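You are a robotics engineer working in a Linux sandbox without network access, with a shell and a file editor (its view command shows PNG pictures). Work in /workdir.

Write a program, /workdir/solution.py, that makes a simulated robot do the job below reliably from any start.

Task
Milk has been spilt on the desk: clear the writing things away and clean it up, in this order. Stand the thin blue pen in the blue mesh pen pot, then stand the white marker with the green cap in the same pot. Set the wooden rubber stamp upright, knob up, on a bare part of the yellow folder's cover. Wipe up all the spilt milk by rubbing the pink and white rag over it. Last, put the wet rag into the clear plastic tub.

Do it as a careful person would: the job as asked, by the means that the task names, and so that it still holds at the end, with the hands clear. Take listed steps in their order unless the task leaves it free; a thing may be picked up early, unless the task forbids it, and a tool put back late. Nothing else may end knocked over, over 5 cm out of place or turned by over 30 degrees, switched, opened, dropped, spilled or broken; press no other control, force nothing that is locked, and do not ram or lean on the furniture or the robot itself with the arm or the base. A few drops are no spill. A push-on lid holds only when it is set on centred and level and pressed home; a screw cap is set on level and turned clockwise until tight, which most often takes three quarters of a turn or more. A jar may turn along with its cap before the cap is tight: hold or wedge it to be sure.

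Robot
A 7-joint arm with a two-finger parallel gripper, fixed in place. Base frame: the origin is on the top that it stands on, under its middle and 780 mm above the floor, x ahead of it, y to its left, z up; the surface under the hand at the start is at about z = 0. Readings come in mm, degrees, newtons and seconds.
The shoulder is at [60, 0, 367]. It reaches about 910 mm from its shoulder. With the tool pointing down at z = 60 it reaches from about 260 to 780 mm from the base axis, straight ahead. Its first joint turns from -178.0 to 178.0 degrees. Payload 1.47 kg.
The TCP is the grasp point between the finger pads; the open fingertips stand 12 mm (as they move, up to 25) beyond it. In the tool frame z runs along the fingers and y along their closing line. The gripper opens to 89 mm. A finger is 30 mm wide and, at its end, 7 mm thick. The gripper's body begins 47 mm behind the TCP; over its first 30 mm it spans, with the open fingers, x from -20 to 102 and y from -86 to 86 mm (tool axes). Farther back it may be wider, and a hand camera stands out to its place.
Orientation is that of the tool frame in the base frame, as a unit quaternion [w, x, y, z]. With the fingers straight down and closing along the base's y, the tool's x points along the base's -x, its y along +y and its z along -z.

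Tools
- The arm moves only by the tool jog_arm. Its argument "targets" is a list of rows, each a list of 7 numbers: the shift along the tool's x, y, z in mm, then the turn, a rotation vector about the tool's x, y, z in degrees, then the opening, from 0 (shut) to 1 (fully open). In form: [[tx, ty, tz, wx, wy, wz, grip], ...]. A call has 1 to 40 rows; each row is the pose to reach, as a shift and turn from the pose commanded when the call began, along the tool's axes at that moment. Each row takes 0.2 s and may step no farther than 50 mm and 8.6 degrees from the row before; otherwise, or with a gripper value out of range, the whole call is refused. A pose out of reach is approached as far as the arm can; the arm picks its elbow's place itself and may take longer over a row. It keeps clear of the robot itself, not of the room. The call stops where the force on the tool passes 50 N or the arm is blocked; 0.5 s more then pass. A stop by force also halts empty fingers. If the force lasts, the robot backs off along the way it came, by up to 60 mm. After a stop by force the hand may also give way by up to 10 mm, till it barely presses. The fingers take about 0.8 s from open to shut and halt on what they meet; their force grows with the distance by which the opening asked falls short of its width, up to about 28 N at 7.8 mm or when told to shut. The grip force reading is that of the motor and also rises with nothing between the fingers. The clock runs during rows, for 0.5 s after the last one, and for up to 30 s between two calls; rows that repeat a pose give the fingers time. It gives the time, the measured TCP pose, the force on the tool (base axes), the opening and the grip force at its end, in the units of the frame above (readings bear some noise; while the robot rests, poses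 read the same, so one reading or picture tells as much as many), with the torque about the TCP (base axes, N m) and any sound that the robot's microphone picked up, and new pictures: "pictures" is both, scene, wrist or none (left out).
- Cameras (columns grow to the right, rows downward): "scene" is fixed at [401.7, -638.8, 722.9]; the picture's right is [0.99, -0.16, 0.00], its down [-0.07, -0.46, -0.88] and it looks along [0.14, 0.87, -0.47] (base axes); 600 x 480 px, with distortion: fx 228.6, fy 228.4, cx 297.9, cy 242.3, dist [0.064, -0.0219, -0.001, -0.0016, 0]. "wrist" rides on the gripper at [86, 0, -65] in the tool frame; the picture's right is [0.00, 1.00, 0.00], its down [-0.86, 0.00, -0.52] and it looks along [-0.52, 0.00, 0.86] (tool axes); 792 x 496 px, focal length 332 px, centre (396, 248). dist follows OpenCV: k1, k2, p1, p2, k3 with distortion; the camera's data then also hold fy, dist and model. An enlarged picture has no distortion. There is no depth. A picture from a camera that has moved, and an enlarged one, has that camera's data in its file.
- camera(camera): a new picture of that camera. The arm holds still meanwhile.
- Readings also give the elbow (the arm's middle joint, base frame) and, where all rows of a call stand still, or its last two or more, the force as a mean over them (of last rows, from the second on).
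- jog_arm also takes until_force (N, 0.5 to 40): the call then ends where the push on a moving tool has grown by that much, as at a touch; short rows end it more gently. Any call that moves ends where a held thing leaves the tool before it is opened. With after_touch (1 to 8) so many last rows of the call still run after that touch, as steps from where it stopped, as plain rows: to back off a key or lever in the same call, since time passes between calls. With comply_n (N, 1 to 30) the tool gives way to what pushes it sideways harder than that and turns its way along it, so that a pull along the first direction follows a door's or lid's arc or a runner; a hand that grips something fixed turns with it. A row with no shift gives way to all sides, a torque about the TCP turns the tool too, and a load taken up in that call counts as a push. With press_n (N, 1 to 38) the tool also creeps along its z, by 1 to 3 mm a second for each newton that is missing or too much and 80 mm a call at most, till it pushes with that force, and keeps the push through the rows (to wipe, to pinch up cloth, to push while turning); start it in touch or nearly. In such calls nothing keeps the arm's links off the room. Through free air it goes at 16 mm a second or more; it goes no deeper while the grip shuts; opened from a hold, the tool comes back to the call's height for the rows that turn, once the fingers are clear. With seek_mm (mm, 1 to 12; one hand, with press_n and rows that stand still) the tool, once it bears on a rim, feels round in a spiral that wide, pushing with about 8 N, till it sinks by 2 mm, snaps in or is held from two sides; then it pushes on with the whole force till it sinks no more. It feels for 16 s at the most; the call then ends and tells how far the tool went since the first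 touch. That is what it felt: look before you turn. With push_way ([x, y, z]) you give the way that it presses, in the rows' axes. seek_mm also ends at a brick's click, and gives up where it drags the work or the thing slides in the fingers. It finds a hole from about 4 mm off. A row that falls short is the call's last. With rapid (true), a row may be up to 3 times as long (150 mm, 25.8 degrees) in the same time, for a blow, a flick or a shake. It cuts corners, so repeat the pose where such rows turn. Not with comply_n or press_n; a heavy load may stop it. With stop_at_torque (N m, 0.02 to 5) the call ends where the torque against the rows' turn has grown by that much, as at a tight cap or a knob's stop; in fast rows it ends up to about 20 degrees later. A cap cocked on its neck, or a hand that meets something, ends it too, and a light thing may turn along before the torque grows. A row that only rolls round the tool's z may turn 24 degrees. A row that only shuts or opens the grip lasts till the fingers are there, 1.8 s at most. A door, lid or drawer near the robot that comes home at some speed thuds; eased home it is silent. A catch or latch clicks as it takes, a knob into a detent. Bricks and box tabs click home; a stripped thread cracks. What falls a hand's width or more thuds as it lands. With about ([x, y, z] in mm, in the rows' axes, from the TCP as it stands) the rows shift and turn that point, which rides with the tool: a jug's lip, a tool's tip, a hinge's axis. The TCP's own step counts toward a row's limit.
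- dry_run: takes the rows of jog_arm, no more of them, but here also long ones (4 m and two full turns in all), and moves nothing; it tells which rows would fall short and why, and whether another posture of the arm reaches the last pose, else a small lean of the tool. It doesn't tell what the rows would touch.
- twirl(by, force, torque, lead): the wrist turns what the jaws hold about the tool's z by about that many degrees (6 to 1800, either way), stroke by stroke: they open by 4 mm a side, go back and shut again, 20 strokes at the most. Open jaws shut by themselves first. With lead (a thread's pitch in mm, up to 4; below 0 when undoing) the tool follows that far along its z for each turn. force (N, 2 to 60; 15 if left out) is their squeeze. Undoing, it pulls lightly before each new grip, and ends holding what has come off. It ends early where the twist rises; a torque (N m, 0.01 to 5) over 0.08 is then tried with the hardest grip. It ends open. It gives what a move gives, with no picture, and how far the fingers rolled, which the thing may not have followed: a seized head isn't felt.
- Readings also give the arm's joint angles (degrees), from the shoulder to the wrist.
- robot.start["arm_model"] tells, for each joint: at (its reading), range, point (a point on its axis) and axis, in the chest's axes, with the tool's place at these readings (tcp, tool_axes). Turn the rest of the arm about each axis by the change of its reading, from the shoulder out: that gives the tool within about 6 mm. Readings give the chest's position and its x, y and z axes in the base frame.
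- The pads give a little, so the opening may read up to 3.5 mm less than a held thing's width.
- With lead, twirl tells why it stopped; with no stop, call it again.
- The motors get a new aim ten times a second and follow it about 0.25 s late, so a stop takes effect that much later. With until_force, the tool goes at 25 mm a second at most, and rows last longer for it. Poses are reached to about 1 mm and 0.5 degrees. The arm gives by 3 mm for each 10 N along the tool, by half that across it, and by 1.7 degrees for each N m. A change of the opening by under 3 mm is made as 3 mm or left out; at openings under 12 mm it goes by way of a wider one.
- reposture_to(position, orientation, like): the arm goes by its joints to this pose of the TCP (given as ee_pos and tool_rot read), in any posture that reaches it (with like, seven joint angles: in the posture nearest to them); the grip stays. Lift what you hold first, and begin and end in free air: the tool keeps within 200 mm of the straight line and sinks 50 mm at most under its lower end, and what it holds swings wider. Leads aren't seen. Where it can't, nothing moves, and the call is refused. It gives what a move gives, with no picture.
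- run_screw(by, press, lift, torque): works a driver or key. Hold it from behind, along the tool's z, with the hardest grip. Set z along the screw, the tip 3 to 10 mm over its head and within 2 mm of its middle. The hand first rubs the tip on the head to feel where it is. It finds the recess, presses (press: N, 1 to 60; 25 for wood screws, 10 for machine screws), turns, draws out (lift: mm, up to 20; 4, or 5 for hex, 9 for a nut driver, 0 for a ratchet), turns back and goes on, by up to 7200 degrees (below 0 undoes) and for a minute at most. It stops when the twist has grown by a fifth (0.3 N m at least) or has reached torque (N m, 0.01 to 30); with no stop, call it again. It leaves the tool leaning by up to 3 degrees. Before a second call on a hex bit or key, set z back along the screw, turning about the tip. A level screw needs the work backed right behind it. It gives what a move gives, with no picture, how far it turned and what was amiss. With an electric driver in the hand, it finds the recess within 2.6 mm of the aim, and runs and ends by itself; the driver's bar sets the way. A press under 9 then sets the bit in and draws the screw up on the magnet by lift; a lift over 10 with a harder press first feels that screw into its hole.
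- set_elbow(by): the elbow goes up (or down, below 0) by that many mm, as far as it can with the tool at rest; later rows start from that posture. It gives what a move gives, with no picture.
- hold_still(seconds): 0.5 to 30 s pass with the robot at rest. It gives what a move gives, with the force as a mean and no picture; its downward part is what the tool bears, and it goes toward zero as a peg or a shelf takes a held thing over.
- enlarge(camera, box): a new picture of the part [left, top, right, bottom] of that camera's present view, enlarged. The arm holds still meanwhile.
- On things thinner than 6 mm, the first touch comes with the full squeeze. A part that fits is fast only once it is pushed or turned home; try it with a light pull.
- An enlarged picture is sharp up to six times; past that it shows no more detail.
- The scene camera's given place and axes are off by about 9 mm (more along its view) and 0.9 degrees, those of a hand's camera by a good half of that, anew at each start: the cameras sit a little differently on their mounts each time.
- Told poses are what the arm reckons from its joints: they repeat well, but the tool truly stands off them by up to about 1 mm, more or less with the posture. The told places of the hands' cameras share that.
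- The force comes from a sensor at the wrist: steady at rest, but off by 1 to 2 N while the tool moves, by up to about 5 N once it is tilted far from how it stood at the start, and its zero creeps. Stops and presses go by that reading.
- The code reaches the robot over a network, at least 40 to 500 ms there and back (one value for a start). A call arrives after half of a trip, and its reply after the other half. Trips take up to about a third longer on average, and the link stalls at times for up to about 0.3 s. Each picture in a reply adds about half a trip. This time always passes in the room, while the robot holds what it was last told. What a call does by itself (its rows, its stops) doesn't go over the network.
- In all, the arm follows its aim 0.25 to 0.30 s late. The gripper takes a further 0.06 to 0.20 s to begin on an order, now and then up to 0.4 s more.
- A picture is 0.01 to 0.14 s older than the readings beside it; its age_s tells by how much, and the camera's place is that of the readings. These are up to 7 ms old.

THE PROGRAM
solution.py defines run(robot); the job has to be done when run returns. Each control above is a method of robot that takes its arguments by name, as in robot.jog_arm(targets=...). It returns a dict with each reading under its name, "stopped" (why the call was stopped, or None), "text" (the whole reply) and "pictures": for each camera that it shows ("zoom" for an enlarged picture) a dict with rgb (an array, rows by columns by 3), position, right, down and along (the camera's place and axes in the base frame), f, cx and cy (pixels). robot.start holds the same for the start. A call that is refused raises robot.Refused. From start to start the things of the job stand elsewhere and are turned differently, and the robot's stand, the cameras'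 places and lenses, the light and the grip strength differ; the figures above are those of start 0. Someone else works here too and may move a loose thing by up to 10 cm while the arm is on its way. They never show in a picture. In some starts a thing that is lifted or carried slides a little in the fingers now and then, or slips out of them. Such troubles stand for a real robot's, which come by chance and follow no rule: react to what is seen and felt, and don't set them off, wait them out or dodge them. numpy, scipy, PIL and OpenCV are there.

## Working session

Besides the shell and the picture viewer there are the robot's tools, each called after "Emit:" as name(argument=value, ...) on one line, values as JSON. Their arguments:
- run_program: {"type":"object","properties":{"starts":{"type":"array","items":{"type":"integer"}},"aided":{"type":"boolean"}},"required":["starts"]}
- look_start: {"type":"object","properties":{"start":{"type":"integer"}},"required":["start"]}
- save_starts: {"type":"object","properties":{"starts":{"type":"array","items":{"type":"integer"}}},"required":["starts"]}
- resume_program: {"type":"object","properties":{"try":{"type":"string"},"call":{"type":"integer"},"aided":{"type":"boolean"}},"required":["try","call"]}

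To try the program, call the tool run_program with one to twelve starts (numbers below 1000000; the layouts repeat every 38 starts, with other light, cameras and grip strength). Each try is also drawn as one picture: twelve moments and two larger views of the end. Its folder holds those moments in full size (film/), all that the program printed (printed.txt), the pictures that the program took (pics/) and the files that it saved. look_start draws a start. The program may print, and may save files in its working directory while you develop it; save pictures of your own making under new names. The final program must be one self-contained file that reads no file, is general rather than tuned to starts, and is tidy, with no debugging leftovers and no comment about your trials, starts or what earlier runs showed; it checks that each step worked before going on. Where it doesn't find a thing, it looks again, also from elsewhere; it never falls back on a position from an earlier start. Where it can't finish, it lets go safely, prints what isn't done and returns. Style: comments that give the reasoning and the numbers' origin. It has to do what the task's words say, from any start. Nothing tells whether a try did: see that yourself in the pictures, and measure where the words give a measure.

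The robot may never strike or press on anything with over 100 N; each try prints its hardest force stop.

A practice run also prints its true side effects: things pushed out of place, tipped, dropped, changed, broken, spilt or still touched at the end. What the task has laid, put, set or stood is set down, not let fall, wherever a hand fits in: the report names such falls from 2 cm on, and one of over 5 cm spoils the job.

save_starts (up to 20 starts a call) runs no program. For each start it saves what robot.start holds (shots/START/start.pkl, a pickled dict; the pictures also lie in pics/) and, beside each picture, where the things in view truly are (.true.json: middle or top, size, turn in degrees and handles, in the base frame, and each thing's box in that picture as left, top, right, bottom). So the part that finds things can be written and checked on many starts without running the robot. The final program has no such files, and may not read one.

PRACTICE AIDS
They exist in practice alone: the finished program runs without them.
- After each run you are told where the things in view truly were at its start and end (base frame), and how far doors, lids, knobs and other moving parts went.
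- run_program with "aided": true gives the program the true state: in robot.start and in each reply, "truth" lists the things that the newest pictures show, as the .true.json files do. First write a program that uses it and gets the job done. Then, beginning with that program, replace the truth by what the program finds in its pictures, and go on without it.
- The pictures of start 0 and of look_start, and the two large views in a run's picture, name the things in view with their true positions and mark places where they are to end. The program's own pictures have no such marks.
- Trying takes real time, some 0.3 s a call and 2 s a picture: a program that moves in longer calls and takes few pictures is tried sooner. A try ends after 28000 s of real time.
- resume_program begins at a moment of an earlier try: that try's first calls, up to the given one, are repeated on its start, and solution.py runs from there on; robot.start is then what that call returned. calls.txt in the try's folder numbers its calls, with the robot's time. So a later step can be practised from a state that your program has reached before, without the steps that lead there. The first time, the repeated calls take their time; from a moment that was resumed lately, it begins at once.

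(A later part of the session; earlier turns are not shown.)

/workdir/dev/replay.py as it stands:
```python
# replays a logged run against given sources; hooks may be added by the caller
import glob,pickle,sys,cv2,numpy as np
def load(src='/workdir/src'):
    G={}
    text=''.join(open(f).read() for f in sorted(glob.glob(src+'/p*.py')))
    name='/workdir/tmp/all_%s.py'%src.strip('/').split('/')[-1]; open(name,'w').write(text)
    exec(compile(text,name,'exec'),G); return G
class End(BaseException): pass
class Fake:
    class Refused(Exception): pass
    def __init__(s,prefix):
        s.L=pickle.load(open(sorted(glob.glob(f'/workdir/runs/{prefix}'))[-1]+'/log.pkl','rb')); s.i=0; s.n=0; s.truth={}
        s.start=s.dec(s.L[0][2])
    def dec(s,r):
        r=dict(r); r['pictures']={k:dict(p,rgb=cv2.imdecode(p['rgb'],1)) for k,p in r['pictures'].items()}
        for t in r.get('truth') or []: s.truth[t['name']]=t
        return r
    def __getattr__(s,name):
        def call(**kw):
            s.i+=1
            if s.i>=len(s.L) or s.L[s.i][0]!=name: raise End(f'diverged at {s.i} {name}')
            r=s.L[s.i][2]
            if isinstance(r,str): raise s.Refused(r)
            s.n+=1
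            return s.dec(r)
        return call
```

```bash
cd /workdir && cat src/p6* src/p7*
```

```text
# ----------------------------------------------------------------------------------
# Candidate poses. Each function gives tool poses with their costs; the arm's reach is
# weighed afterwards. Called again after a fresh look, it lists them in the same order.
# All places to put something down are asked for alike: (scene, thing, grip, opening).
# ----------------------------------------------------------------------------------

Candidates = namedtuple("Candidates", "poses cost")
Plan = namedtuple("Plan", "cost index pose joints")
HOVER = 55.0            # the hand comes down to a grip from this far above it
BRUSH = 4.0             # how far a finger may push the light tub aside, where there is no other way
WIPING_ROOM = 11.0      # kept between other things and the wiping arm,
BUNCH = 22.0            # or the bunched rag of this radius round the tips


def plans(scene, candidates, rise, near, swing=170):
    """The candidates that the arm can come straight down to from `rise` above, best first.

    What has once barred the hand's way may not show in the pictures. So poses cost more as
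    far as they are like a barred one: within a pot's width, and from the same side.
    """
    poses, costs = candidates
    for barred in scene.barred:
        costs = costs + 6 * ramp(length(poses.pos - barred.pos), 80, 20) \
            * ramp(angle_between(poses.rot[:, :, 2], barred.rot[:, 2]), 90, 20)
    options = rank(costs, [shifted(poses, rise * UP), poses], scene.solids(), near, swing)
    return [Plan(cost, index, pick(poses, index), joints) for cost, index, joints in options]


def with_clearance(poses, cost, solids, opening, wanted=14.0):
    """Adds the cost of the hand's clearance, for the poses that aren't ruled out already."""
    cost, open_ = cost.astype(float), np.isfinite(cost)
    cost[open_] += tightness(hand_gap(solids, pick(poses, open_), opening), wanted)
    return Candidates(poses, cost)


def shuts_freely(poses, solids, opening):
    """Whether nothing else comes between the fingers, as they shut from this opening."""
    return np.all([gap_at(solids, poses, finger_spheres(width)) >= 0
                   for width in np.arange(0.0, opening, 10)], 0)


def leaning(azimuth, tilt):
    """Directions that lean from straight down toward the azimuth."""
    tilt = np.radians(tilt)[:, None]
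    return np.sin(tilt) * heading(azimuth) - np.cos(tilt) * UP


def viewpoints(eyes, target, tops):
    """Tool poses with the camera at the eyes, on the target, and the picture's top as given."""
    aim = unit(target - eyes)
    rot = frame(aim, np.cross(aim, tops)) @ frame(CAMERA_AIM, np.array([0, 1.0, 0])).T
    return Pose(eyes - rot @ CAMERA_PLACE, rot)


def viewpoints_past(target):
    """Eyes round a point, and tool poses that aim past it, so that no hanging rag hides it."""
    azimuth, tilt, past = combinations(np.arange(0.0, 360, 15), [34.0, 42.0], [60, -60])
    eyes, aims = target - 410 * leaning(azimuth, tilt), leaning(azimuth + past, tilt - 15)
    return eyes, viewpoints(eyes, eyes + aims, heading(azimuth + past))


def grips_across(part, pose, ground, opening, depth):
    """Grips across a part's axis, with the fingers slanting toward the end that is to go down."""
    axis = pose.rot[:, 2]
    hold, slant, roll, flip = combinations(range(len(part.holds)), part.slants,
                                           np.arange(0.0, 360, 5), [1, -1])
    place, cost = np.array(part.holds, float)[hold].T
    point, down = pose.pos + np.outer(place, axis), -np.outer(np.sign(place), axis)
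    across = turn(axis, roll) @ unit(np.cross(UP, axis) + [0, 1e-3, 0])
    inward = np.cross(across, down)
    angle = np.radians(slant)[:, None]
    rot = frame(np.cos(angle) * down + np.sin(angle) * inward, flip[:, None] * across)

    # A thin thing is taken with the pads' lower corners, a thick one with their middles.
    shut = 2 * part.radius
    on_pad = np.outer(-np.clip(rot[:, 2, 0] / 0.4, -1, 1), [max(15 - part.radius, 0), 0, 0]) \
        + [0, 0, fingertip(shut) - min(depth, 1.6 * part.radius)]
    pos = point - apply(rot, on_pad)
    sunk = ground - pos[:, 2] + np.maximum(tip_drop(rot, opening), tip_drop(rot, shut))
    pos -= inward * (np.maximum(sunk, 0) / np.maximum(-inward[:, 2], 0.2))[:, None]
    # How far the pads reach past the axis: with too little, the thing is squeezed out.
    corners = pos[:, None] + tip_corners(shut) @ rot.mT
    bite = dot(corners - point[:, None], inward[:, None]).max((1, 2))

    cost = cost + ((slant - part.best_slant) / 25) ** 2 + tightness(bite, 4.6, 1.2)
    cost[(rot[:, 2, 2] > -0.3) | (np.abs(across[:, 2]) > 0.45)] = np.inf
    return Pose(pos, rot), cost


def grips(scene, thing, opening, squeeze=False):
    """All grips that there is room for; a stamp on its side can also be moved by its block.

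    To squeeze in, the fingers take hold with their very ends and may brush the light tub aside.
    """
    pose, ground, depth = scene.poses[thing], scene.ground(thing), 7 if squeeze else 12
    poses, cost = grips_across(thing, pose, ground, opening, depth)
    if thing is STAMP:
        more, dearer = grips_across(Block, compose(pose, Block.place), ground, opening, depth)
        dearer[np.abs(more.rot[:, :, 1] @ pose.rot[:, 2]) < 0.99] = np.inf
        poses, cost = joined([poses, more]), np.concatenate([cost, dearer])
    ignored = [thing] + [FOLDER] * int(ground > 6)      # the folder may be what it lies on
    solids = scene.solids(*ignored)
    cost[~shuts_freely(poses, solids, opening - 10 * squeeze)] = np.inf
    if squeeze and TUB in scene.poses:
        tub = TUB.solid(scene.poses[TUB])
        solids = scene.solids(TUB, *ignored) + [lambda p: tub(p) + BRUSH]
    return with_clearance(poses, cost, solids, opening)


def put_downs(scene, thing, grip, goals, cost, rise, opening):
    """Tool poses that lower a held thing straight down to the goals without touching anything."""
    solids = scene.solids(thing, FOLDER)
    clearance = np.min([gap_at(solids, shifted(goals, share * rise * UP), thing.spheres)
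                        for share in (0, 0.2, 0.4, 0.6, 0.8)], 0)
    poses = compose(goals, invert(grip))
    cost = np.where(poses.rot[:, 2, 2] < 0.1, cost + tightness(clearance, 16, -3), np.inf)
    return with_clearance(poses, cost, scene.solids(thing), opening)


def into_pot(scene, stick, grip, opening):
    """The stick's free end goes to the pot's floor; it leans a little toward where it may rest."""
    offsets = np.vstack([[0, 0, 0], 11 * circle(8), 21 * circle(12)])
    foot, azimuth, tilt, spin = combinations(range(len(offsets)), np.arange(0.0, 360, 45),
                                             [5.0, 12.0, 19.0], np.arange(0.0, 360, 20))
    upward = -leaning(azimuth + 180, tilt)
    free_end = math.copysign(1, grip.rot[:, 2] @ (grip.pos - [0, 0, fingertip(0)]))
    goals = Pose(scene.poses[POT].pos + offsets[foot] + POT.floor * UP + stick.half * upward,
                 frame(-free_end * upward, heading(spin)))
    # Leaning on the near rim, it leaves room for the next; its head should not overhang the spill.
    to_milk = unit(scene.chart.points[scene.milk].mean(0) - scene.poses[POT].pos)
    cost = 0.08 * np.abs(11 - dot(offsets[foot], heading(azimuth))[:, 0]) \
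        + 0.7 * np.maximum(heading(azimuth) @ to_milk, 0)
    return put_downs(scene, stick, grip, goals, cost, stick.rise, opening)


def aside(scene, thing, grip, opening):
    """A thing lies or stands on the freest part of the desk, with both fingers equally low.

    A stamp that can't be stood as it is held is laid for a more slanting grip. That puts the
    wrist 200 mm out beyond its knob; the arm is nimblest with the wrist 420 mm from its base.
    """
    spots, room = scene.free_spots(scene.milk)
    spots = spots[np.argsort(-room)[:24:4]]
    lying = yaws(30)[:, None] @ turn([0, 1, 0], 90.0) @ turn(UP, thing.rolls)
    goals, cost = spread(spots + thing.radius * UP, lying.reshape(-1, 3, 3)), 0
    if thing is STAMP:
        goals = shifted(goals, -thing.knob * goals.rot[:, :, 2])
        goals = joined([goals, spread(spots, yaws(30))])
        wrists = level(goals.pos + (thing.knob + 200) * goals.rot[:, :, 2])
        cost = (goals.rot[:, 2, 2] < 0.5) * (15 + np.abs(length(wrists) - 420) / 30)
    tools = goals.rot @ grip.rot.T
    cost = cost + 10 * np.abs(tools[:, 2, 1]) + 3 * (1 + tools[:, 2, 2])
    return put_downs(scene, thing, grip, goals, cost, thing.rise, opening)


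def onto_cover(scene, stamp, grip, opening):
    """The stamp stands square on the sloping cover, well within the bare part at any turn.

    The low end is preferred: it rests on the desk, while the high end rests on the keyboard.
    """
    spots = scene.on_cover(scene.chart.points[::5, ::5].reshape(-1, 3))
    margin = scene.bare_room(spots) - length(stamp.half[:2])
    spots, margin = spots[margin > 8], margin[margin > 8]
    goals = spread(spots, scene.poses[FOLDER].rot @ yaws(20))
    cost = np.repeat(tightness(margin, 28) + spots[:, 2] - spots[:, 2].min(), 18)
    return put_downs(scene, stamp, grip, goals, cost, stamp.rise, opening)


def upright_hands(toward, tilts):
    """Orientations with a level closing line, leaning any way; and a cost for leaning much."""
    azimuth, tilt, flip = combinations(toward + np.arange(0.0, 360, 20), tilts, [1, -1])
    return frame(leaning(azimuth, tilt), flip[:, None] * heading(azimuth + 90)), (tilt / 35) ** 2


def at_tips(points, rots):
    """Tool poses whose shut fingertips are at the points, the lowest corner at their height."""
    pos = points - fingertip(0) * level(rots[..., 2])
    return Pose(pos + tip_drop(rots, 0.0)[..., None] * UP, np.broadcast_to(rots, pos.shape + (3,)))


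def pinches(scene, opening):
    """Pinches near the rag's middle, so that it hangs short. The tips stay 2 mm off the desk."""
    middle = scene.chart.points[scene.rag].mean(0)
    spots = middle + np.vstack([[0, 0, 0], 15 * circle(6), 30 * circle(8)])
    rots, tilting = upright_hands(bearing(middle), [5.0, 20.0, 30.0, 40.0, 50.0])
    spot, rot = combinations(range(len(spots)), range(len(rots)))
    depth = lookup(scene.chart.depth(scene.rag).astype(np.float32), scene.chart.cell(spots))
    cost = (length(spots - middle)[spot] / 18) ** 2 + tightness(depth, 25, 8)[spot] + tilting[rot]
    poses = at_tips(spots[spot] + 2 * UP, rots[rot])
    cost[~shuts_freely(poses, scene.solids(), opening)] = np.inf
    return with_clearance(poses, cost, scene.solids(), opening)


def zigzag(points, angle):
    """Strokes at the angle that cover the points. They lie 22 mm apart: a finger is 30 wide."""
    axes = turn(UP, angle)
    along, across = (points @ axes)[:, :2].T
    path = []
    for number, y in enumerate(np.linspace(across.min() + 5, across.max() - 5,
                                           2 + int(np.ptp(across) / 22))):
        xs = along[np.abs(across - y) < 11]
        if len(xs):
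            stroke = np.linspace(xs.min(), xs.max(), 2 + int(np.ptp(xs) / 22))[::(-1) ** number]
            path += [(x, y, 0) for x in stroke]
    return np.array(path) @ axes.T


def broom(points, pivot, closing):
    """Tool poses with the shut tips just over the points, and the fingers pointing from a pivot."""
    return at_tips(points + 2 * UP, frame(points - pivot, closing))


class Sweep:
    """A way to hold the hand for wiping, and the posture at the hub, from which all is checked."""

    def __init__(self, scene, hub, pivot, closing, joints):
        self.scene, self.hub, self.joints = scene, hub, joints
        self.poses = functools.partial(broom, pivot=pivot, closing=closing)

    def safe(self, ways):
        """For ways out from the hub: whether hand and arm get to each step, and their postures."""
        solids, postures = self.scene.solids(), tracked(self.joints, ways)
        tips = ways.pos + fingertip(0) * ways.rot[..., 2]
        clearance = np.min([hand_gap(solids, ways, 0.0), link_gap(solids, postures, ways, 35),
                            gap(solids, tips[..., None, :], BUNCH)], 0)
        return np.minimum.accumulate(clearance) >= WIPING_ROOM, postures

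    def outward(self, points):
        return self.hub + (points - self.hub) * np.linspace(0, 1, 16)[:, None, None]

    def drawn_in(self, points):
        """The points, moved toward the hub as far as it takes to be safe."""
        ways = self.outward(points)
        steps = np.maximum(self.safe(self.poses(ways))[0].sum(0) - 1, 0)
        return ways[steps, np.arange(len(steps))]

    def strokes(self, area, angle):
        """A zigzag over the area that begins and ends at the hub."""
        return np.vstack([self.hub, self.drawn_in(zigzag(area, angle)), self.hub])

    def landing(self, wet):
        """A dry spot where the rag comes down, to be rubbed into the milk and not laid on it.

        Gives that spot and the posture over it, or None.
        """
        spots, room = self.scene.free_spots(wet)
        cost = tightness(room, 75) + length(spots - self.hub) / 100
        spots = spots[np.argsort(cost)[:150]]
        glide = self.poses(self.outward(spots))
        lift = glide.pos[-1] + np.linspace(0, RAG.rise, 8)[:, None, None] * UP
        safe, postures = self.safe(Pose(np.vstack([glide.pos, lift]),
                                        np.vstack([glide.rot, glide.rot[[-1] * 8]])))
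        first = safe[-1].argmax()
        return (spots[first], postures[-1, first]) if safe[-1, first] else None


def best_sweep(scene, area, wet, near):
    """The sweep that gets nearest to all points of the area and has a landing; or None.

    The fingers point away from a pivot 380 mm behind their tips, like a broom. So they lean
    outward only where the reach asks for it, and the low wrist hardly moves past the pot.
    """
    spots, room = scene.free_spots(None)      # the hub is a roomy spot near the area's middle
    hub = spots[np.argmin(length(spots - area.mean(0)) + 4 * np.maximum(55 - room, 0))]
    azimuth, tilt, closing = combinations(np.arange(0.0, 360, 20), [6.0, 14.0, 22.0, 30.0, 38.0],
                                          np.arange(0.0, 360, 30))
    pivots, closings = hub - 380 * leaning(azimuth, tilt), heading(closing)
    samples = area[np.random.default_rng(0).permutation(len(area))[:24]]
    stations = [broom(point, pivots, closings) for point in (hub, *samples)]
    crowding = [tightness(hand_gap(scene.solids(), poses, 0.0), 2 * WIPING_ROOM, WIPING_ROOM)
                for poses in stations]
    cost = crowding[0] + np.minimum(crowding, 40).mean(0) + (tilt / 35) ** 2
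    options = rank(cost, stations, scene.solids(), near, forfeit=40, shortlist=100)[:40]
    sweeps = [Sweep(scene, hub, pivots[i], closings[i], joints) for _, i, joints in options]
    # The ranking lets the elbow swing freely; followed out from the hub, the arm may fall short.
    short = [option.cost + 0.5 * length(sweep.drawn_in(samples) - samples).mean()
             for option, sweep in zip(options, sweeps)]
    return next((sweeps[i] for i in np.argsort(short) if sweeps[i].landing(wet)), None)


def into_tub(scene, rag, grip, opening):
    """The tips end 30 mm over the tub's floor, on the folded rag, which is widest along their x."""
    tub = scene.poses[TUB]
    rots, cost = upright_hands(bearing(tub.rot[:, 0]), [1.0, 12.0, 24.0, 36.0])
    cost = cost + 8 * (rots[:, :, 1] @ tub.rot[:, 0]) ** 2
    return with_clearance(at_tips(tub.pos + 30 * UP, rots), cost, scene.solids(), opening, 8)


def rag_aside(scene, rag, grip, opening):
    """The same over the freest part of the desk."""
    spots, room = scene.free_spots(scene.milk)
    rots, cost = upright_hands(0.0, [1.0, 12.0, 24.0, 36.0])
    poses = at_tips(spots[room.argmax()] + 30 * UP, rots)
    return with_clearance(poses, cost, scene.solids(), opening)


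# ----------------------------------------------------------------------------------
# Looking
# ----------------------------------------------------------------------------------

# Eye, target and the picture's top for a survey, from the robot's base along the folder's
# sides. Together they show each part of the desk from three sides or more.
SURVEY = [((560, 130, 560), (600, 170, 0), 20), ((690, 70, 430), (760, 70, 0), 0),
          ((585, -170, 400), (600, -60, 0), 90), ((540, 60, 400), (510, 10, 0), 0),
          ((480, -130, 400), (330, -35, 0), 0), ((460, 60, 390), (250, -5, 0), 0)]


class Eyes:
    """Takes pictures with both cameras, and keeps the scene up to date by them."""

    def __init__(self, robot, arm):
        self.robot, self.arm = robot, arm
        self.fixed = robot.camera(camera="scene")["pictures"]["scene"]
        self.errors = dict.fromkeys(("wrist", "scene"), (np.zeros(6), np.zeros(2)))
        self.calibrated = set()
        self.scene = None
        self.misses = 0      # how many surveys in a row have failed to show everything

    def solids(self):
        if self.scene is None:      # until the desk is known, stay above the screen's height
            return STAND + [lambda p: p[..., 2] - 310]
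        return self.scene.solids()

    def view(self, picture, camera):
        arm, tool, load = self.arm, self.arm.pose, []
        robot = finger_outlines(tool, arm.width)
        if camera == "scene":
            robot += arm_outlines(tool, arm.joints)
        if arm.limp:      # once it is bunched up, it also stands out along the fingers
            tips = tool.pos + fingertip(0) * tool.rot[:, 2]
            load = [tips + np.vstack([RAG.hull, -RAG.hull @ tool.rot.T])]
        elif len(arm.load):
            load = [outline_round(carried(tool, arm.load) + [0, 0, 0, 3])]
        view = View(picture, robot, load)
        view.correct(*self.errors[camera])
        return view

    def snap(self):
        return self.view(self.robot.camera(camera="wrist")["pictures"]["wrist"], "wrist")

    def watch(self, point, width):
        """The fixed camera's enlarged view of so many mm round a point, or of the nearest part."""
        whole = View(self.fixed)
        local = (point - whole.place) @ whole.axes
        slope = local[:2] / max(local[2], 150)
        distortion = 1 + self.fixed["dist"][0] * min(slope @ slope, 1)
        middle = whole.middle + whole.focal * slope * distortion
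        size = np.array(whole.rgb.shape[1::-1], float)
        half = size / 2 * np.clip(whole.focal * width / max(local[2], 150) / size[0], 1 / 6, 0.9)
        middle = np.clip(middle, half + 1, size - half - 1)
        box = np.round([*(middle - half), *(middle + half)]).astype(int).tolist()
        return self.view(self.robot.enlarge(camera="scene", box=box)["pictures"]["zoom"], "scene")

    def watched(self, point, width=460):
        """A list with that view, provided that the fixed camera has been set right."""
        return [self.watch(point, width)] if "scene" in self.calibrated else []

    def blocking(self, plan, rise):
        """How far (0 to 1) the arm hides what is under the hand from the fixed camera."""
        sight = [rod(np.array(self.fixed["position"]), plan.pose.pos * [1, 1, 0.4], 0)]
        tool, links = forward([plan.joints])
        return np.mean([ramp(min(gap(sight, links - drop, LINK_RADII),
                                 gap_at(sight, shifted(tool, -drop), BODY_SPHERES)), 35, -15)
                        for drop in (0, rise * UP)])

    def in_plain_view(self, options, rise):
        """The best of the plans, counting it against them if they block the fixed camera."""
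        return min(options[:300], key=lambda plan: plan.cost + 4 * self.blocking(plan, rise))

    def look(self, poses, cost):
        """A list with the view from the best of these poses; empty if none can be reached."""
        arm, solids = self.arm, self.solids()
        cost = cost + tightness(arm.clearance(poses, solids), 40, 15)
        for option in rank(cost, [poses], solids, arm.joints)[:3]:
            if arm.travel(option.joints, solids):
                return [self.snap()]
        return []

    def look_from(self, eye, target, top):
        """Looks from about there; the eye may give way outward or upward, the picture may turn."""
        out, up, roll = combinations([0, 50], [0, 50], [0, -15, 15, -30, 30, -60, 60])
        eyes = eye + np.outer(out, unit(level(eye))) + np.outer(up, UP)
        return self.look(viewpoints(eyes, target, heading(top + roll)),
                         (out + up) / 30 + (roll / 17) ** 2)

    def look_at(self, target):
        """Three close views of a point, from places at least 120 mm apart; steep, if it may be."""
        if self.arm.limp:
            eyes, poses = viewpoints_past(target)
        else:
            azimuth, tilt, top = combinations(np.arange(0.0, 360, 30), [10.0, 22.0, 34.0],
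                                              np.arange(0.0, 360, 30))
            eyes = target - 290 * leaning(azimuth, tilt)
            poses = viewpoints(eyes, target, heading(top))
        cost, views = ((angle_between(eyes - target, UP) - 20) / 16) ** 2, []
        for _ in range(3):
            views += self.look(poses, cost)
            for view in views[-1:]:
                cost = np.where(length(eyes - view.place) < 120, np.inf, cost)
        return views

    def look_for_milk(self):
        """Where milk shows in views from three sides."""
        scene, views = self.scene, []
        points = scene.chart.points[scene.chart.grown(scene.milk, 25)][::25]
        target = points.mean(0)
        eyes, poses = viewpoints_past(target)
        hidden = ~np.array([scene.in_sight(eye, points) for eye in eyes])
        cost = 15 * hidden.mean(1)
        for _ in range(2):
            views += self.look(poses, cost)
            for view in views[-1:]:
                cost = cost + 30 * (hidden & ~scene.in_sight(view.place, points)).mean(1)
                cost[length(eyes - view.place) < 130] = np.inf
        return scene.milk_seen(views + self.watched(target, 400))

    def find_folder(self):
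        """Looks ahead, then to either side, from high up, until the whole folder has been seen."""
        here, plane = self.arm.pose, Pose(25 * UP, np.eye(3))      # the cover's mean height
        self.arm.go(Pose(at_height(here.pos, max(here.pos[2], 450)), here.rot))
        for azimuth in (0.0, 50.0, -50.0):
            out = heading(azimuth)
            views = self.look_from(480 * out + 620 * UP, 540 * out, azimuth)
            yellow = yellow_area(views, plane) if views else []
            if len(yellow) > 200 and folder_outline(views, plane) is None:
                toward = bearing(yellow.mean(0))
                views += self.look_from(470 * heading(toward - 15) + 600 * UP,
                                        600 * heading(toward), toward)
            folder = folder_outline(views, plane) if views else None
            if folder is not None:
                return folder
        raise Trouble("the yellow folder is nowhere to be seen")

    def survey(self, held):
        """Looks the whole desk over and finds everything on it anew.

        After each survey that has missed something, all the viewpoints shift another way.
        """
        self.scene = scene = self.scene or Scene(self.find_folder())
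        axes, views, fixed = scene.room.rot, [], []
        shift = 60 * heading(110.0 * self.misses) * (self.misses > 0)
        self.misses += 1      # until the end shows otherwise
        for number, (eye, target, top) in enumerate(SURVEY):
            views += self.look_from(axes @ (eye + shift), axes @ target, bearing(axes[:, 0]) + top)
            if number % 2:
                fixed.append(self.watch(axes @ [540, 20, 0], 800))
        if len(views) < 3:
            raise Trouble("the desk can't be looked over")
        self.calibrate(views, fixed, Chart(axes @ [520, 0, 0], 480, 1.5))
        scene.survey, scene.first_survey = views, scene.first_survey or views
        stamped = STAMP in scene.poses and scene.inside_cover(scene.poses[STAMP].pos) > 0
        if not stamped or scene.cover_has_moved(views):      # the stamp would hide part of it
            scene.map_cover(views)
        if scene.milk is None:
            scene.map_top(views)
            scene.map_milk(views)
        if held is not RAG:
            scene.map_rag(views)
        scene.lost = [thing for thing in RIGID if thing is not held and not self.locate(thing)]
        scene.earlier = {thing: fixed for thing in RIGID if thing is not held}
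        for view in views:      # the views are kept for long, so they are kept small
            view.maps.clear()
        if not scene.lost and scene.milk is not None and scene.rag is not None:
            self.misses = 0

    def calibrate(self, views, fixed, chart):
        """The wrist camera is set right by its own views, the fixed one by the wrist camera's."""
        if "wrist" not in self.calibrated:
            mount, agreeing = calibrate(views, itertools.combinations(views, 2), chart, [5, 0.5])
            cast = colour_cast(views, self.scene.poses[FOLDER])
            self.set_right("wrist", views, mount, cast, agreeing)
        if "scene" not in self.calibrated:
            pairs = list(itertools.product(fixed, views))
            for _ in range(2):      # it starts far off, and finds more matches the second time
                mount, agreeing = calibrate(fixed, pairs, chart, [10, 0.9])
            spots = chart.points[::8, ::8].reshape(-1, 3)
            cloth = spots[overlay(views, "cloth", spots) > 0.9]
            self.set_right("scene", fixed, mount, cast_between(fixed, views, cloth), agreeing)

    def set_right(self, camera, views, mount, cast, agreeing):
        self.errors[camera] = mount, cast
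        for view in views:
            view.correct(mount, cast)
        if agreeing > 100:      # good views give several hundred
            self.calibrated.add(camera)

    def locate(self, thing):
        """Seeks a thing in the survey, and from close by if its fit is weak; tells if it is found.

        One that isn't found may only be hidden, so its earlier place is still kept clear.
        """
        scene = self.scene
        earlier = scene.poses.get(thing)
        if scene.in_pot(thing):      # it stays there unless it shows elsewhere; another may hide it
            if scene.search(thing, scene.survey) and scene.in_pot(thing):
                scene.note(thing, earlier)      # from so far off, its lean is easily misjudged
            return True
        for _ in range(2):
            best = scene.best_fit(thing, scene.survey)
            if best.pose is None:
                break
            scene.note(thing, best.pose)
            if best.score > thing.sure + 0.1:
                return True
            closer = self.look_at(at_height(best.pose.pos, 30))
            scene.survey += closer
            if closer and scene.search(thing, closer):
                return True
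            if earlier is None:
                del scene.poses[thing]
            else:
                scene.note(thing, earlier)
        return False
```

```bash
cd /workdir && cat src/p8* src/p9*
```

```text
# ----------------------------------------------------------------------------------
# The job
# ----------------------------------------------------------------------------------

def by_block(grip):
    """Whether the held thing's axis runs along the closing line."""
    return abs(grip.rot[1, 2]) > 0.9


class Job:
    def __init__(self, robot):
        self.robot, self.arm = robot, Arm(robot)
        self.eyes = Eyes(robot, self.arm)
        self.stale = True       # whether the desk has to be surveyed before going on
        self.held = None        # the thing in the fingers, and its pose in tool axes
        self.grip = None
        self.misfits = 0        # how often it has failed to touch down since it was taken
        self.missed = {}        # where each thing has last been missed
        self.rubbed = np.False_     # where the rag has been over the desk both ways
        self.rubs, self.wiped = 0, False

    @property
    def scene(self):
        return self.eyes.scene

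    def review(self, point, with_hand=True):
        """Glances for whatever has been moved meanwhile, and returns the views.

        The fixed camera often shows what the fingers hide. If a survey has put a thing that
        seemed gone back at the same place, the survey is believed from then on.
        """
        scene, close = self.scene, [self.eyes.snap()] if with_hand else []
        fixed = self.eyes.watched(point)
        for thing, pose in list(scene.poses.items()):
            believed = thing in self.missed and length(self.missed[thing] - pose.pos) < 4
            if believed or thing in scene.lost or not scene.has_moved(thing, close, fixed):
                continue
            if not (thing is POT and scene.follow_pot(close + fixed, fixed)):
                self.missed[thing] = pose.pos
                raise Trouble(f"the {thing.name} is no longer where it was")
        return close + fixed

    def need(self, *things):
        for thing in things:
            if thing in self.scene.lost:
                if self.eyes.misses > 2:      # the load may be what hides it
                    self.set_aside()
                raise Trouble(f"the {thing.name} is nowhere to be seen")
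        if self.scene.milk is None:
            raise Trouble("no spilt milk is to be seen")

    def barred(self, pose, words):
        """Notes a pose that the hand has failed to get to, and gives the trouble to raise."""
        self.scene.barred.append(pose)
        return Trouble(words)

    # Holding

    def hold(self, thing, grip):
        """Notes what is held. Shutting has drawn its axis into the plane between the pads."""
        if not by_block(grip):
            grip = Pose(grip.pos * [1, 0, 1], frame(grip.rot[:, 2] * [1, 0, 1], grip.rot[:, 1]))
        self.held, self.grip, self.arm.load = thing, grip, carried(grip, thing.spheres)

    def still_holds(self):
        """The pads give up to 3.5 mm, and a clip or a slanting hold adds a few."""
        return self.held.radius < self.arm.width < 2 * self.held.radius + 14

    def check_held(self):
        if not self.still_holds():
            raise Trouble(f"the {self.held.name} isn't in the fingers")

    def let_go(self, opening):
        self.arm.set_jaws(opening)
        self.held, self.misfits, self.arm.load, self.arm.limp = None, 0, NO_LOAD, False

    def measure_grip(self, views):
        """Sees whether the held thing has swung about the closing line, or slid in the pads."""
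        thing, tool, grip = self.held, self.arm.pose, self.grip
        if thing is RAG or by_block(grip):
            return
        views = [view.showing_load() for view in views]
        self.scene.prepare(thing, views)
        axis = grip.rot[:, 2]
        place = ((fingertip(0) - 8) * UP - grip.pos) @ axis
        pinched = grip.pos + place * axis

        def doubt(poses):
            """One view lacks depth. The axis stays in the pads, near its old slant or plumb."""
            local = compose(invert(tool), poses)
            seen_from_thing = apply(local.rot.mT, pinched - local.pos)
            hanging = angle_between(poses.rot[..., 2], math.copysign(1, place) * UP)
            change = np.abs(seen_from_thing[:, 2] - place) \
                + np.minimum(angle_between(local.rot[..., 2], axis), hanging)
            return 0.004 * change + 0.005 * length(level(seen_from_thing)) ** 2

        reach = 24 if thing is STAMP else 60
        swing, along = combinations(np.arange(-100.0, 101, 2), np.arange(-reach, reach + 1, 4))
        turns = turn([0, 1, 0], swing)
        starts = Pose(pinched + apply(turns, np.outer(along - place, axis)), turns @ grip.rot)
        found = fit(thing, compose(tool, starts), views,
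                    freedoms([[2], [0.7], [2]] * tool.rot.T, [2 * tool.rot[:, 1]]), doubt=doubt)
        # It has to beat the unchanged grip clearly, given the cameras' remaining error of 2 mm.
        now, errors = compose(tool, grip), np.stack(combinations(*[[-2, 0, 2]] * 3), -1)
        unchanged = score(thing, spread(now.pos + errors, now.rot[None]), views).max()
        if found.score > max(unchanged + 0.13, thing.sure - 0.15):
            self.hold(thing, compose(invert(tool), found.pose))

    # Pen, marker and stamp

    def choose_grip(self, thing, destination):
        """The grip that is best for both taking the thing and putting it down; and its opening.

        The fingers open wider than the thing by a margin. That is narrowed while the best grip is
        poor (over 5), and only where there is none at all do they squeeze in.
        From a tight spot it may first have to be laid aside, by whatever grip there is room for.
        That detour costs more than the poorest hold (15), so it is only made where it has to be.
        """
        scene, least, choice, detour = self.scene, np.inf, None, 20
        for margin, narrowness, enough in ((22, 0.0, 5), (13, 1.5, np.inf), (8, 0.0, np.inf)):
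            opening, squeeze = 2 * thing.radius + margin, margin < 10
            options = plans(scene, grips(scene, thing, opening, squeeze), HOVER, self.arm.joints)
            for number, plan in enumerate(options[:12]):
                if number >= 3 and least < detour:
                    break
                grip = compose(invert(plan.pose), scene.poses[thing])
                for put_down, cost in ((destination, narrowness), (aside, narrowness + detour)):
                    ends = plans(scene, put_down(scene, thing, grip, opening), thing.rise,
                                 plan.joints, 90)
                    cost += plan.cost + 0.5 * ends[0].cost if ends else np.inf
                    if cost < least:
                        least, choice = cost, (plan, opening)
                    if ends:
                        break
            if least < enough:
                break
        if choice is None:
            raise Trouble(f"the {thing.name} can't be reached")
        return choice

    def still_good(self, plan, candidates):
        """The plan's pose as a fresh look has it; None if that is blocked now or far off."""
        if plan.index >= len(candidates.cost):
            return None
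        pose = pick(candidates.poses, plan.index)
        same = length(pose.pos - plan.pose.pos) < 20 and np.trace(pose.rot.T @ plan.pose.rot) > 2.93
        return pose if same and candidates.cost[plan.index] < plan.cost + 3 else None

    def check_way(self, thing, pose, opening):
        """Looks whether the hand still fits at a grip, and gives the views."""
        views = self.review(pose.pos)
        if hand_gap(self.scene.solids(thing, FOLDER), pose, opening) < -BRUSH:
            raise Trouble(f"something has come into the way of the {thing.name}")
        return views

    def reach_for(self, thing, plan, opening):
        """Brings the hand to just over a grip, and gives the views of its last look.

        Something may be put in the way at any time. So the hand first stops above all loose
        things (the pen stands 145 mm high in the pot), looks, and feels its way down from there.
        Close beside its stand the robot won't come straight down, so there it keeps farther out.
        """
        arm, pose = self.arm, plan.pose
        if gap(STAND, pose.pos[None], 0) < 45:
            plan = plan._replace(pose=shifted(pose, 20 * unit(level(pose.pos))))
        arm.set_jaws(opening)
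        if not arm.come_over(plan, HOVER, 185, self.scene.solids()):
            raise self.barred(pose, f"there is no way to the {thing.name}")
        self.check_way(thing, pose, opening)
        arm.go(shifted(plan.pose, HOVER * UP), until_force=5)
        return self.check_way(thing, pose, opening)

    def take(self, thing, destination):
        arm, scene = self.arm, self.scene
        plan, opening = self.choose_grip(thing, destination)
        pose = plan.pose
        self.reach_for(thing, plan, opening)
        lies_low = pose.pos[2] - tip_drop(pose.rot, opening) < scene.ground(thing) + 1.5
        if arm.touch_down(pose, 3 if lies_low else 0) > 5:
            raise self.barred(pose, f"the fingers met something over the {thing.name}")
        arm.set_jaws(0)
        scene.earlier.pop(thing, None)
        self.hold(thing, compose(invert(arm.pose), scene.poses.pop(thing)))
        self.check_held()
        gripped = arm.pose
        arm.go(*arm.way_up(HOVER), speed=90)
        self.check_held()
        try:
            views = self.review(arm.pose.pos)
        except Trouble:      # what is out of its place may be caught in the fingers as well
            arm.touch_down(gripped, 0)
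            self.release(None, opening, HOVER)
            raise
        self.measure_grip(views)

    def bring_over(self, destination, target, opening):
        """Carries the held thing over its place, and gives the pose to sink to."""
        arm, scene, thing = self.arm, self.scene, self.held
        for _ in range(6):
            options = plans(scene, destination(scene, thing, self.grip, opening), thing.rise,
                            arm.joints, 90)
            if not options:
                if target is not None:      # to be taken up again by another grip
                    self.set_aside()
                raise Trouble(f"the {thing.name} can't be put down as it was held")
            plan = self.eyes.in_plain_view(options, thing.rise)
            routes = scene.routes(arm.pose.pos, plan.pose.pos)
            if not arm.carry(plan, thing.rise, scene.solids(), routes):
                scene.barred.append(plan.pose)
                continue
            self.check_held()
            self.measure_grip(self.review(plan.pose.pos))
            pose = self.still_good(plan, destination(scene, thing, self.grip, opening))
            if pose is not None:
                arm.go(shifted(pose, thing.rise * UP))
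                return pose
        raise Trouble(f"the {thing.name} can't be brought over its place")

    def release(self, target, opening, rise):
        """Lets go and draws back, once the fixed camera shows that the target is still there."""
        arm, scene = self.arm, self.scene
        self.check_held()
        if target is not None:      # the hand's camera is too close now to make it out
            aimed_at = scene.poses[target].pos
            self.review(aimed_at, with_hand=False)
            if length(scene.poses[target].pos - aimed_at) > 15:
                raise Trouble(f"the {target.name} has moved away")
        if self.held is not RAG:
            scene.poses[self.held] = compose(arm.pose, self.grip)
        self.let_go(opening)
        arm.go(shifted(arm.pose, rise * UP), speed=65)
        arm.set_jaws(FULL_OPENING)

    def put(self, destination, target):
        """Sets the held thing down. If that fails twice, it may sit otherwise than is believed."""
        thing, opening = self.held, 2 * self.held.radius + 20
        if self.misfits >= 2:
            self.set_aside()
            raise Trouble(f"the {thing.name} has to be taken anew")
        pose = self.bring_over(destination, target, opening)
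        if not self.arm.set_down(pose):
            self.misfits += 1
            raise self.barred(pose, f"the {thing.name} doesn't touch down where it should")
        self.release(target, opening, 70)

    def place(self, thing, destination, target, arrived):
        """Takes a thing to its place, unless it is there already, and looks whether it stays."""
        scene = self.scene
        if self.held is None:
            if arrived(thing):
                return
            self.take(thing, destination)
        self.put(destination, target)
        views = self.eyes.look_at(at_height(scene.poses[thing].pos, 60))
        seen = [each for each in RIGID
                if each in (target, thing) and views and scene.search(each, views)]
        if thing not in seen or not arrived(thing):
            raise Trouble(f"the {thing.name} isn't seen where it belongs")

    def stand_pen(self):
        self.need(PEN, POT)
        self.place(PEN, into_pot, POT, self.scene.in_pot)

    def stand_marker(self):
        self.need(MARKER, POT)
        self.place(MARKER, into_pot, POT, self.scene.in_pot)

    def set_stamp(self):
        self.need(STAMP)
        self.place(STAMP, onto_cover, FOLDER, self.scene.on_bare_cover)

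    # Rag and milk

    def check_rag(self, views):
        if self.scene.rag_has_moved(views):
            raise Trouble("the rag is no longer where it was")

    def pinch_rag(self):
        """Gathers a fold between the fingers and lifts the rag until it hangs free."""
        arm, scene, opening = self.arm, self.scene, 70.0
        if scene.rag is None:
            raise Trouble("the rag is nowhere to be seen")
        options = plans(scene, pinches(scene, opening), HOVER, arm.joints)
        if not options:
            raise Trouble("the rag can't be reached")
        pose = options[0].pose
        self.check_rag(self.reach_for(RAG, options[0], opening))
        arm.follow(pose, until_force=12)
        self.check_rag(self.review(pose.pos))
        arm.set_jaws(0)
        self.held, arm.load, arm.limp = RAG, RAG.spheres, True
        self.check_held()
        arm.go(shifted(arm.pose, RAG.rise * UP), speed=90)
        self.check_held()

    def lay_rag(self, destination, target=None):
        """Lowers the hanging rag slowly, so that it folds up under the fingers."""
        pose = self.bring_over(destination, target, 40.0)
        self.arm.go(shifted(pose, 60 * UP), speed=50)
        self.arm.follow(pose, until_force=6)
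        self.release(target, 40.0, 110)

    def rub(self, wet):
        """Lands the rag beside the wet and rubs two zigzags that cross; tells if it found a way."""
        arm, scene, chart = self.arm, self.scene, self.scene.chart
        if self.held is None:
            self.pinch_rag()
        area = chart.points[chart.grown(wet, 10)]
        sweep = best_sweep(scene, area, wet, arm.joints)
        if sweep is None:
            return False
        landing, joints = sweep.landing(wet)
        if not arm.travel(joints, scene.solids()):
            raise Trouble("there is no way to the spill")
        self.check_held()
        self.review(sweep.hub)
        now = sweep.landing(wet)
        if now is None or length(now[0] - landing) > 1:
            raise Trouble("something has come into the way of the rag")
        arm.go(shifted(sweep.poses(landing), 38 * UP), speed=60)
        arm.touch_down(shifted(sweep.poses(landing), 2 * UP), 3)
        self.rubs, crossed = self.rubs + 1, True
        for angle in bearing(sweep.hub) + np.array([0, 90]):
            self.check_held()
            self.review(sweep.hub)
            path = sweep.strokes(area, angle)
            arm.wipe(sweep.poses(path), scene.solids())
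            crossed = crossed & chart.swept(path, 18)      # the rag cleans about 25 mm to each side
        # Whether its fringe has cleaned what the fingers can't get to is left to the eye.
        self.rubbed = self.rubbed | (crossed if (crossed & wet).sum() > 0.2 * wet.sum() else wet)
        arm.go(shifted(arm.pose, RAG.rise * UP), speed=90)
        self.check_held()
        return True

    def wipe_milk(self):
        """A thin film hardly shows: all of the spill is rubbed, and then whatever still shows."""
        self.need()
        scene = self.scene
        while not self.wiped:
            seen = self.eyes.look_for_milk()
            scene.milk = scene.milk | seen
            wet = seen | scene.chart.opened(scene.milk & ~self.rubbed, 3)
            if wet.any() and self.rubs < 10 and self.rub(wet):
                continue
            if seen.any() or not self.rubs:
                raise Trouble("there is milk that the rag doesn't get to")
            self.wiped = True

    def stow_rag(self):
        self.need(TUB)
        scene = self.scene
        if self.held is None:
            if scene.rag_in_tub(scene.survey):
                return
            self.pinch_rag()
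        self.lay_rag(into_tub, TUB)
        views = self.eyes.look_at(scene.poses[TUB].pos + 30 * UP)
        if not (views and scene.search(TUB, views) and scene.rag_in_tub(views)):
            raise Trouble("the rag isn't seen in the tub")

    # Mending what went wrong

    def recover(self):
        """Gets the hand up and clear, with whatever it truly holds, ready for a fresh survey."""
        arm = self.arm
        self.stale = True
        for _ in range(2):      # the load may also slip out on the way up
            if self.held is not None and not self.still_holds():
                self.let_go(max(arm.width + 15, 25))
            # From 290 mm on, even a pen that hangs by its end clears what stands in the pot.
            rise = (220 if self.held is None else 290) - arm.pose.pos[2]
            if rise > 5:
                arm.follow(*arm.way_up(rise), speed=90)
        if self.held is None:
            arm.set_jaws(FULL_OPENING)

    def persist(self, step, attempts=10):
        """Tries a step until it has been seen to work; tells whether it did.

        A picture that shows too little can upset the arithmetic; that calls for a new look too.
        """
        for _ in range(attempts):
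            try:
                if self.stale:
                    self.eyes.survey(self.held)
                    self.stale = False
                step()
                return True
            except (Trouble, self.robot.Refused, ValueError, LookupError, cv2.error) as trouble:
                print(f"Trying again: {trouble}")
                self.recover()
        return False

    def set_aside(self):
        """Empties the hand onto the free desk, which it feels for: the load may have shifted."""
        if self.held is RAG:
            self.lay_rag(rag_aside)
        elif self.held is not None:
            opening = 2 * self.held.radius + 20
            self.arm.touch_down(self.bring_over(aside, None, opening), 35)
            self.release(None, opening, 70)

    def give_up(self):
        """Leaves the hand empty and clear. A wet rag is best left in the tub."""
        if self.held is RAG and self.rubs:
            self.persist(self.stow_rag, 2)
        if self.held is not None:
            self.persist(self.set_aside, 3)


def run(robot):
    job = Job(robot)
    steps = [("stand the pen in the pot", job.stand_pen),
             ("stand the marker in the pot", job.stand_marker),
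             ("set the stamp on the folder", job.set_stamp),
             ("wipe up the milk", job.wipe_milk),
             ("put the rag into the tub", job.stow_rag)]
    # The second round begins with a fresh survey, and acts only where something no longer holds.
    for _ in range(2):
        job.stale = True
        for number, (_, step) in enumerate(steps):
            if not job.persist(step):
                job.give_up()
                print("Not done: " + "; ".join(words for words, _ in steps[number:]))
                return
    print("The job is done.")
```

```bash
cd /workdir && cat dev/t_fallen.py dev/offline.py; cat tmp/fallen_old.txt | head -60; cat runs/052_start5077/printed.txt
```

```text
# all surveys of some runs: what the finder makes of pen and marker
import sys,glob,time
sys.path.insert(0,'/workdir/dev')
from offline import *
def surveys(run):
    fs=sorted(glob.glob(f'/workdir/runs/{run}/pics/*.png'))
    seq=[(int(f.split('/')[-1].split('_')[0]),f.split('_')[-1][0]) for f in fs]
    s=''.join(k for _,k in seq); out=[]; i=0
    while True:
        i=s.find('wwzwwzwwz',i)
        if i<0: break
        while s[i+3:i+12]=='wwzwwzwwz': i+=3
        out.append([n for n,k in seq[i:i+9] if k=='w']); i+=9
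    return out,[n for n,k in seq if k=='w' and n>0 and n<out[0][0]]
if __name__=='__main__':
  for run in sys.argv[1:]:
    run=run.rstrip('/').split('/')[-1]
    sv,pre=surveys(run)
    o=Off(run,pre+sv[0]); S=o.scene
    for k,nums in enumerate(sv[1:],1):
        views=[o.view(n) for n in nums]; S.survey=views
        S.search(POT,views); S.search(TUB,views); line=f'{run} {k}'
        for t in (PEN,MARKER):
            S.poses.pop(t,None); t0=time.time()
            b=S.best_fit(t,views); S.poses[t]=b.pose
            line+=f' | {t.name} {b.score:.2f} {b.pose.pos.round().astype(int).tolist()} up {b.pose.rot[2,2]:.2f} {"POT" if S.in_pot(t) else ""} {time.time()-t0:.1f}s'
        print(line,flush=True)
# rebuilds views and a scene from the pictures of a clean run
import sys,glob,json,cv2,numpy as np
sys.path.insert(0,'/workdir/dev')
from replay import load
globals().update(load(__import__('os').environ.get('SRC','/workdir/src')))
def pic(run,n):
    f=glob.glob(f'/workdir/runs/{run}/pics/{n:03d}_*.png')[0]
    d=json.load(open(f[:-4]+'.json')); d['rgb']=cv2.imread(f)[...,::-1].copy(); d['kind']=f.split('_')[-1][:-4]; return d
def numbers(run,kind='wrist'):
    return sorted(int(f.split('/')[-1].split('_')[0]) for f in glob.glob(f'/workdir/runs/{run}/pics/*_{kind}.png'))
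def tool_of(p):
    A=np.stack([p[k] for k in('right','down','along')],-1)
    L=np.array([[0,1,0],[-0.857,0,-0.515],[-0.515,0,0.857]]).T
    u,_,vt=np.linalg.svd(A@L.T); R=u@vt
    return Pose(np.array(p['position'])-R@CAMERA_PLACE,R)
class Off:
    def __init__(s,run,first):
        s.run=run; s.err=(np.zeros(6),np.zeros(2))
        v=[s.view(n) for n in first[:-6]]; plane=Pose(25*UP,np.eye(3))
        s.scene=S=Scene(folder_outline(v,plane)); views=[s.view(n) for n in first[-6:]]
        mount,ag=calibrate(views,itertools.combinations(views,2),Chart(S.room.rot@[520,0,0],480,1.5),[5,.5])
        s.err=mount,colour_cast(views,S.poses[FOLDER])
        for v in views: v.correct(*s.err)
        S.survey=S.first_survey=views; S.map_cover(views); S.map_top(views); S.map_milk(views); S.map_rag(views)
        for t in RIGID: S.search(t,views)
    def view(s,n,width=88.8,rag=False):
        p=pic(s.run,n); tool=tool_of(p); load=[]
        if rag:
            tips=tool.pos+fingertip(0)*tool.rot[:,2]; load=[tips+np.vstack([RAG.hull,-RAG.hull@tool.rot.T])]
        v=View(p,finger_outlines(tool,width),load); v.correct(*s.err); v.n=n; return v
049_start500 1 | pen 0.92 [543, 13, 5] up 0.00  0.5s | marker 0.85 [589, 120, 9] up 0.00  0.7s
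049_start494 1 | pen 0.88 [764, -84, 5] up 0.00  0.5s | marker 0.84 [677, 70, 9] up 0.00  0.6s
049_start495 1 | pen 0.76 [770, -10, 5] up 0.00  0.5s | marker 0.86 [575, 8, 9] up 0.00  0.5s
049_start500 2 | pen 0.92 [612, -14, 5] up 0.00  0.5s | marker 0.85 [589, 120, 9] up 0.00  0.6s
049_start501 1 | pen 0.91 [452, -456, 5] up 0.00  0.6s | marker 0.91 [546, -421, 9] up 0.00  0.7s
049_start494 2 | pen 0.88 [465, -35, 5] up 0.00  0.5s | marker 0.86 [677, 70, 9] up 0.00  0.6s
049_start495 2 | pen 0.89 [522, 21, 5] up 0.00  0.5s | marker 0.84 [572, 9, 9] up 0.00  0.6s
049_start501 2 | pen 0.52 [250, -379, 68] up -0.92 POT 1.7s | marker 0.90 [546, -421, 9] up 0.00  0.3s
049_start494 3 | pen 0.93 [291, 61, 5] up 0.00  0.5s | marker 0.84 [677, 70, 9] up 0.00  0.8s
049_start500 3 | pen 0.34 [476, -78, 74] up 1.00 POT 1.6s | marker 0.85 [589, 120, 9] up 0.00  0.8s
049_start495 3 | pen 0.91 [550, 30, 5] up 0.00  0.7s | marker 0.85 [572, 9, 9] up 0.00  0.7s
049_start495 4 | pen 0.74 [392, 54, 5] up 0.00  0.5s | marker 0.86 [572, 9, 9] up 0.00  0.7s
049_start501 3 | pen 0.50 [248, -374, 67] up -0.91 POT 1.7s | marker 0.88 [583, -393, 9] up 0.00  0.6s
049_start500 4 | pen 0.35 [475, -69, 73] up 0.98 POT 1.8s | marker 0.82 [589, 120, 9] up 0.00  0.5s
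049_start494 4 | pen 0.56 [556, -67, 70] up -0.95 POT 1.7s | marker 0.87 [599, 131, 9] up 0.00  0.7s
049_start495 5 | pen 0.57 [394, -57, 67] up 0.90 POT 1.8s | marker 0.84 [573, 9, 9] up 0.00  0.9s
049_start500 5 | pen 0.30 [471, -65, 71] up 0.96 POT 1.5s | marker 0.86 [589, 121, 9] up 0.00  0.9s
049_start494 5 | pen 0.54 [555, -68, 74] up 1.00 POT 1.4s | marker 0.68 [551, -33, 9] up 0.00  1.4s
049_start495 6 | pen 0.57 [394, -57, 67] up 0.90 POT 1.5s | marker 0.85 [561, 41, 9] up 0.00  0.3s
049_start500 6 | pen 0.31 [444, -66, 68] up 0.92 POT 2.1s | marker 0.83 [588, 120, 9] up 0.00  0.8s
049_start495 7 | pen 0.57 [394, -57, 67] up 0.90 POT 1.7s | marker 0.85 [561, 41, 9] up 0.00  0.7s
049_start500 7 | pen 0.34 [423, -55, 71] up 0.96 POT 1.4s | marker 0.81 [588, 120, 9] up 0.00  0.6s
049_start495 8 | pen 0.57 [394, -57, 67] up 0.90 POT 1.8s | marker 0.58 [396, 87, 9] up 0.00  2.1s
049_start505 1 | pen 0.75 [657, -116, 5] up 0.00  0.6s | marker 0.73 [627, 48, 9] up 0.00  0.8s
049_start505 2 | pen 0.84 [501, -26, 5] up 0.00  0.3s | marker 0.74 [627, 48, 9] up 0.00  0.3s
049_start510 1 | pen 0.76 [698, 16, 5] up 0.00  0.5s | marker 0.82 [624, 135, 9] up 0.00  0.7s
049_start505 3 | pen 0.84 [594, -11, 5] up 0.00  0.5s | marker 0.74 [627, 48, 9] up 0.00  0.6s
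049_start510 2 | pen 0.93 [592, 5, 5] up 0.00  0.6s | marker 0.82 [625, 135, 9] up 0.00  0.6s
049_start505 4 | pen 0.61 [527, -115, 74] up -1.00 POT 1.6s | marker 0.74 [637, 38, 9] up 0.00  0.7s
049_start510 3 | pen 0.93 [593, 9, 5] up 0.00  0.5s | marker 0.82 [624, 135, 9] up 0.00  0.8s
049_start512 1 | pen 0.63 [488, 0, 43] up -0.52  1.2s | marker 0.88 [591, 85, 9] up 0.00  0.7s
049_start510 4 | pen 0.81 [545, 104, 5] up 0.00  0.6s | marker 0.81 [625, 135, 9] up 0.00  0.8s
049_start505 5 | pen 0.63 [527, -115, 74] up -1.00 POT 1.4s | marker 0.67 [640, 34, 9] up 0.00  1.6s
049_start512 2 | pen 0.81 [500, 51, 5] up 0.00  0.4s | marker 0.87 [591, 85, 9] up 0.00  0.5s
049_start518 1 | pen 0.92 [589, -7, 5] up 0.00  0.5s | marker 0.88 [697, 38, 9] up 0.00  0.7s
049_start512 3 | pen 0.77 [508, 70, 5] up 0.00  0.6s | marker 0.88 [591, 85, 9] up 0.00  0.7s
049_start505 6 | pen 0.62 [527, -120, 72] up 0.97 POT 1.3s | marker 0.79 [539, 47, 9] up 0.00  0.6s
049_start518 2 | pen 0.91 [604, -2, 5] up 0.00  0.5s | marker 0.89 [697, 38, 9] up 0.00  0.7s
049_start510 5 | pen 0.62 [488, -94, 74] up -1.00 POT 1.7s | marker 0.48 [472, 69, 15] up -0.03  1.8s
049_start512 4 | pen 0.73 [506, 67, 5] up 0.00  0.6s | marker 0.88 [591, 86, 9] up 0.00  0.8s
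049_start505 7 | pen 0.62 [527, -120, 72] up 0.97 POT 1.4s | marker 0.79 [545, 54, 9] up 0.00  0.6s
049_start518 3 | pen 0.82 [535, -78, 63] up 0.84 POT 1.6s | marker 0.88 [697, 38, 9] up 0.00  0.4s
049_start510 6 | pen 0.64 [488, -94, 74] up -1.00 POT 1.7s | marker 0.51 [463, 16, 44] up 0.53  1.3s
049_start512 5 | pen 0.54 [491, -82, 69] up -0.93 POT 1.3s | marker 0.53 [513, 31, 48] up 0.56  1.3s
049_start518 4 | pen 0.83 [535, -80, 63] up 0.84 POT 1.4s | marker 0.79 [563, -8, 9] up 0.00  0.7s
049_start510 7 | pen 0.61 [488, -94, 74] up -1.00 POT 0.9s | marker 0.36 [465, -91, 71] up 1.00 POT 1.2s
049_start512 6 | pen 0.58 [483, -86, 65] up -0.88 POT 1.4s | marker 0.56 [513, 37, 48] up 0.55  0.9s
049_start518 5 | pen 0.82 [535, -80, 63] up 0.84 POT 1.5s | marker 0.39 [552, -91, 71] up 1.00 POT 1.0s
049_start510 8 | pen 0.58 [489, -92, 74] up -1.00 POT 0.9s | marker 0.37 [478, -86, 71] up 0.99 POT 1.2s
049_start518 6 | pen 0.91 [535, -82, 63] up 0.84 POT 0.9s | marker 0.39 [552, -85, 70] up 0.99 POT 0.9s
049_start510 9 | pen 0.63 [488, -94, 74] up -1.00 POT 0.9s | marker 0.77 [620, -17, 9] up 0.00  0.4s
049_start518 7 | pen 0.80 [535, -80, 63] up 0.84 POT 0.9s | marker 0.38 [550, -91, 69] up 0.98 POT 0.9s
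049_start518 8 | pen 0.81 [535, -80, 63] up 0.84 POT 0.9s | marker 0.36 [539, -105, 70] up 0.99 POT 1.0s
Trying again: the arm was stopped: stopped in row 10: the held thing left the tool; the commanded pose is now the measured one
Trying again: the marker is nowhere to be seen
Trying again: the marker is nowhere to be seen
Trying again: the marker is nowhere to be seen
Trying again: the marker is nowhere to be seen
Trying again: the marker is nowhere to be seen
Trying again: the marker is nowhere to be seen
Trying again: the marker is nowhere to be seen
Trying again: the marker is nowhere to be seen
Trying again: the marker is nowhere to be seen
Not done: stand the marker in the pot; set the stamp on the folder; wipe up the milk; put the rag into the tub
```

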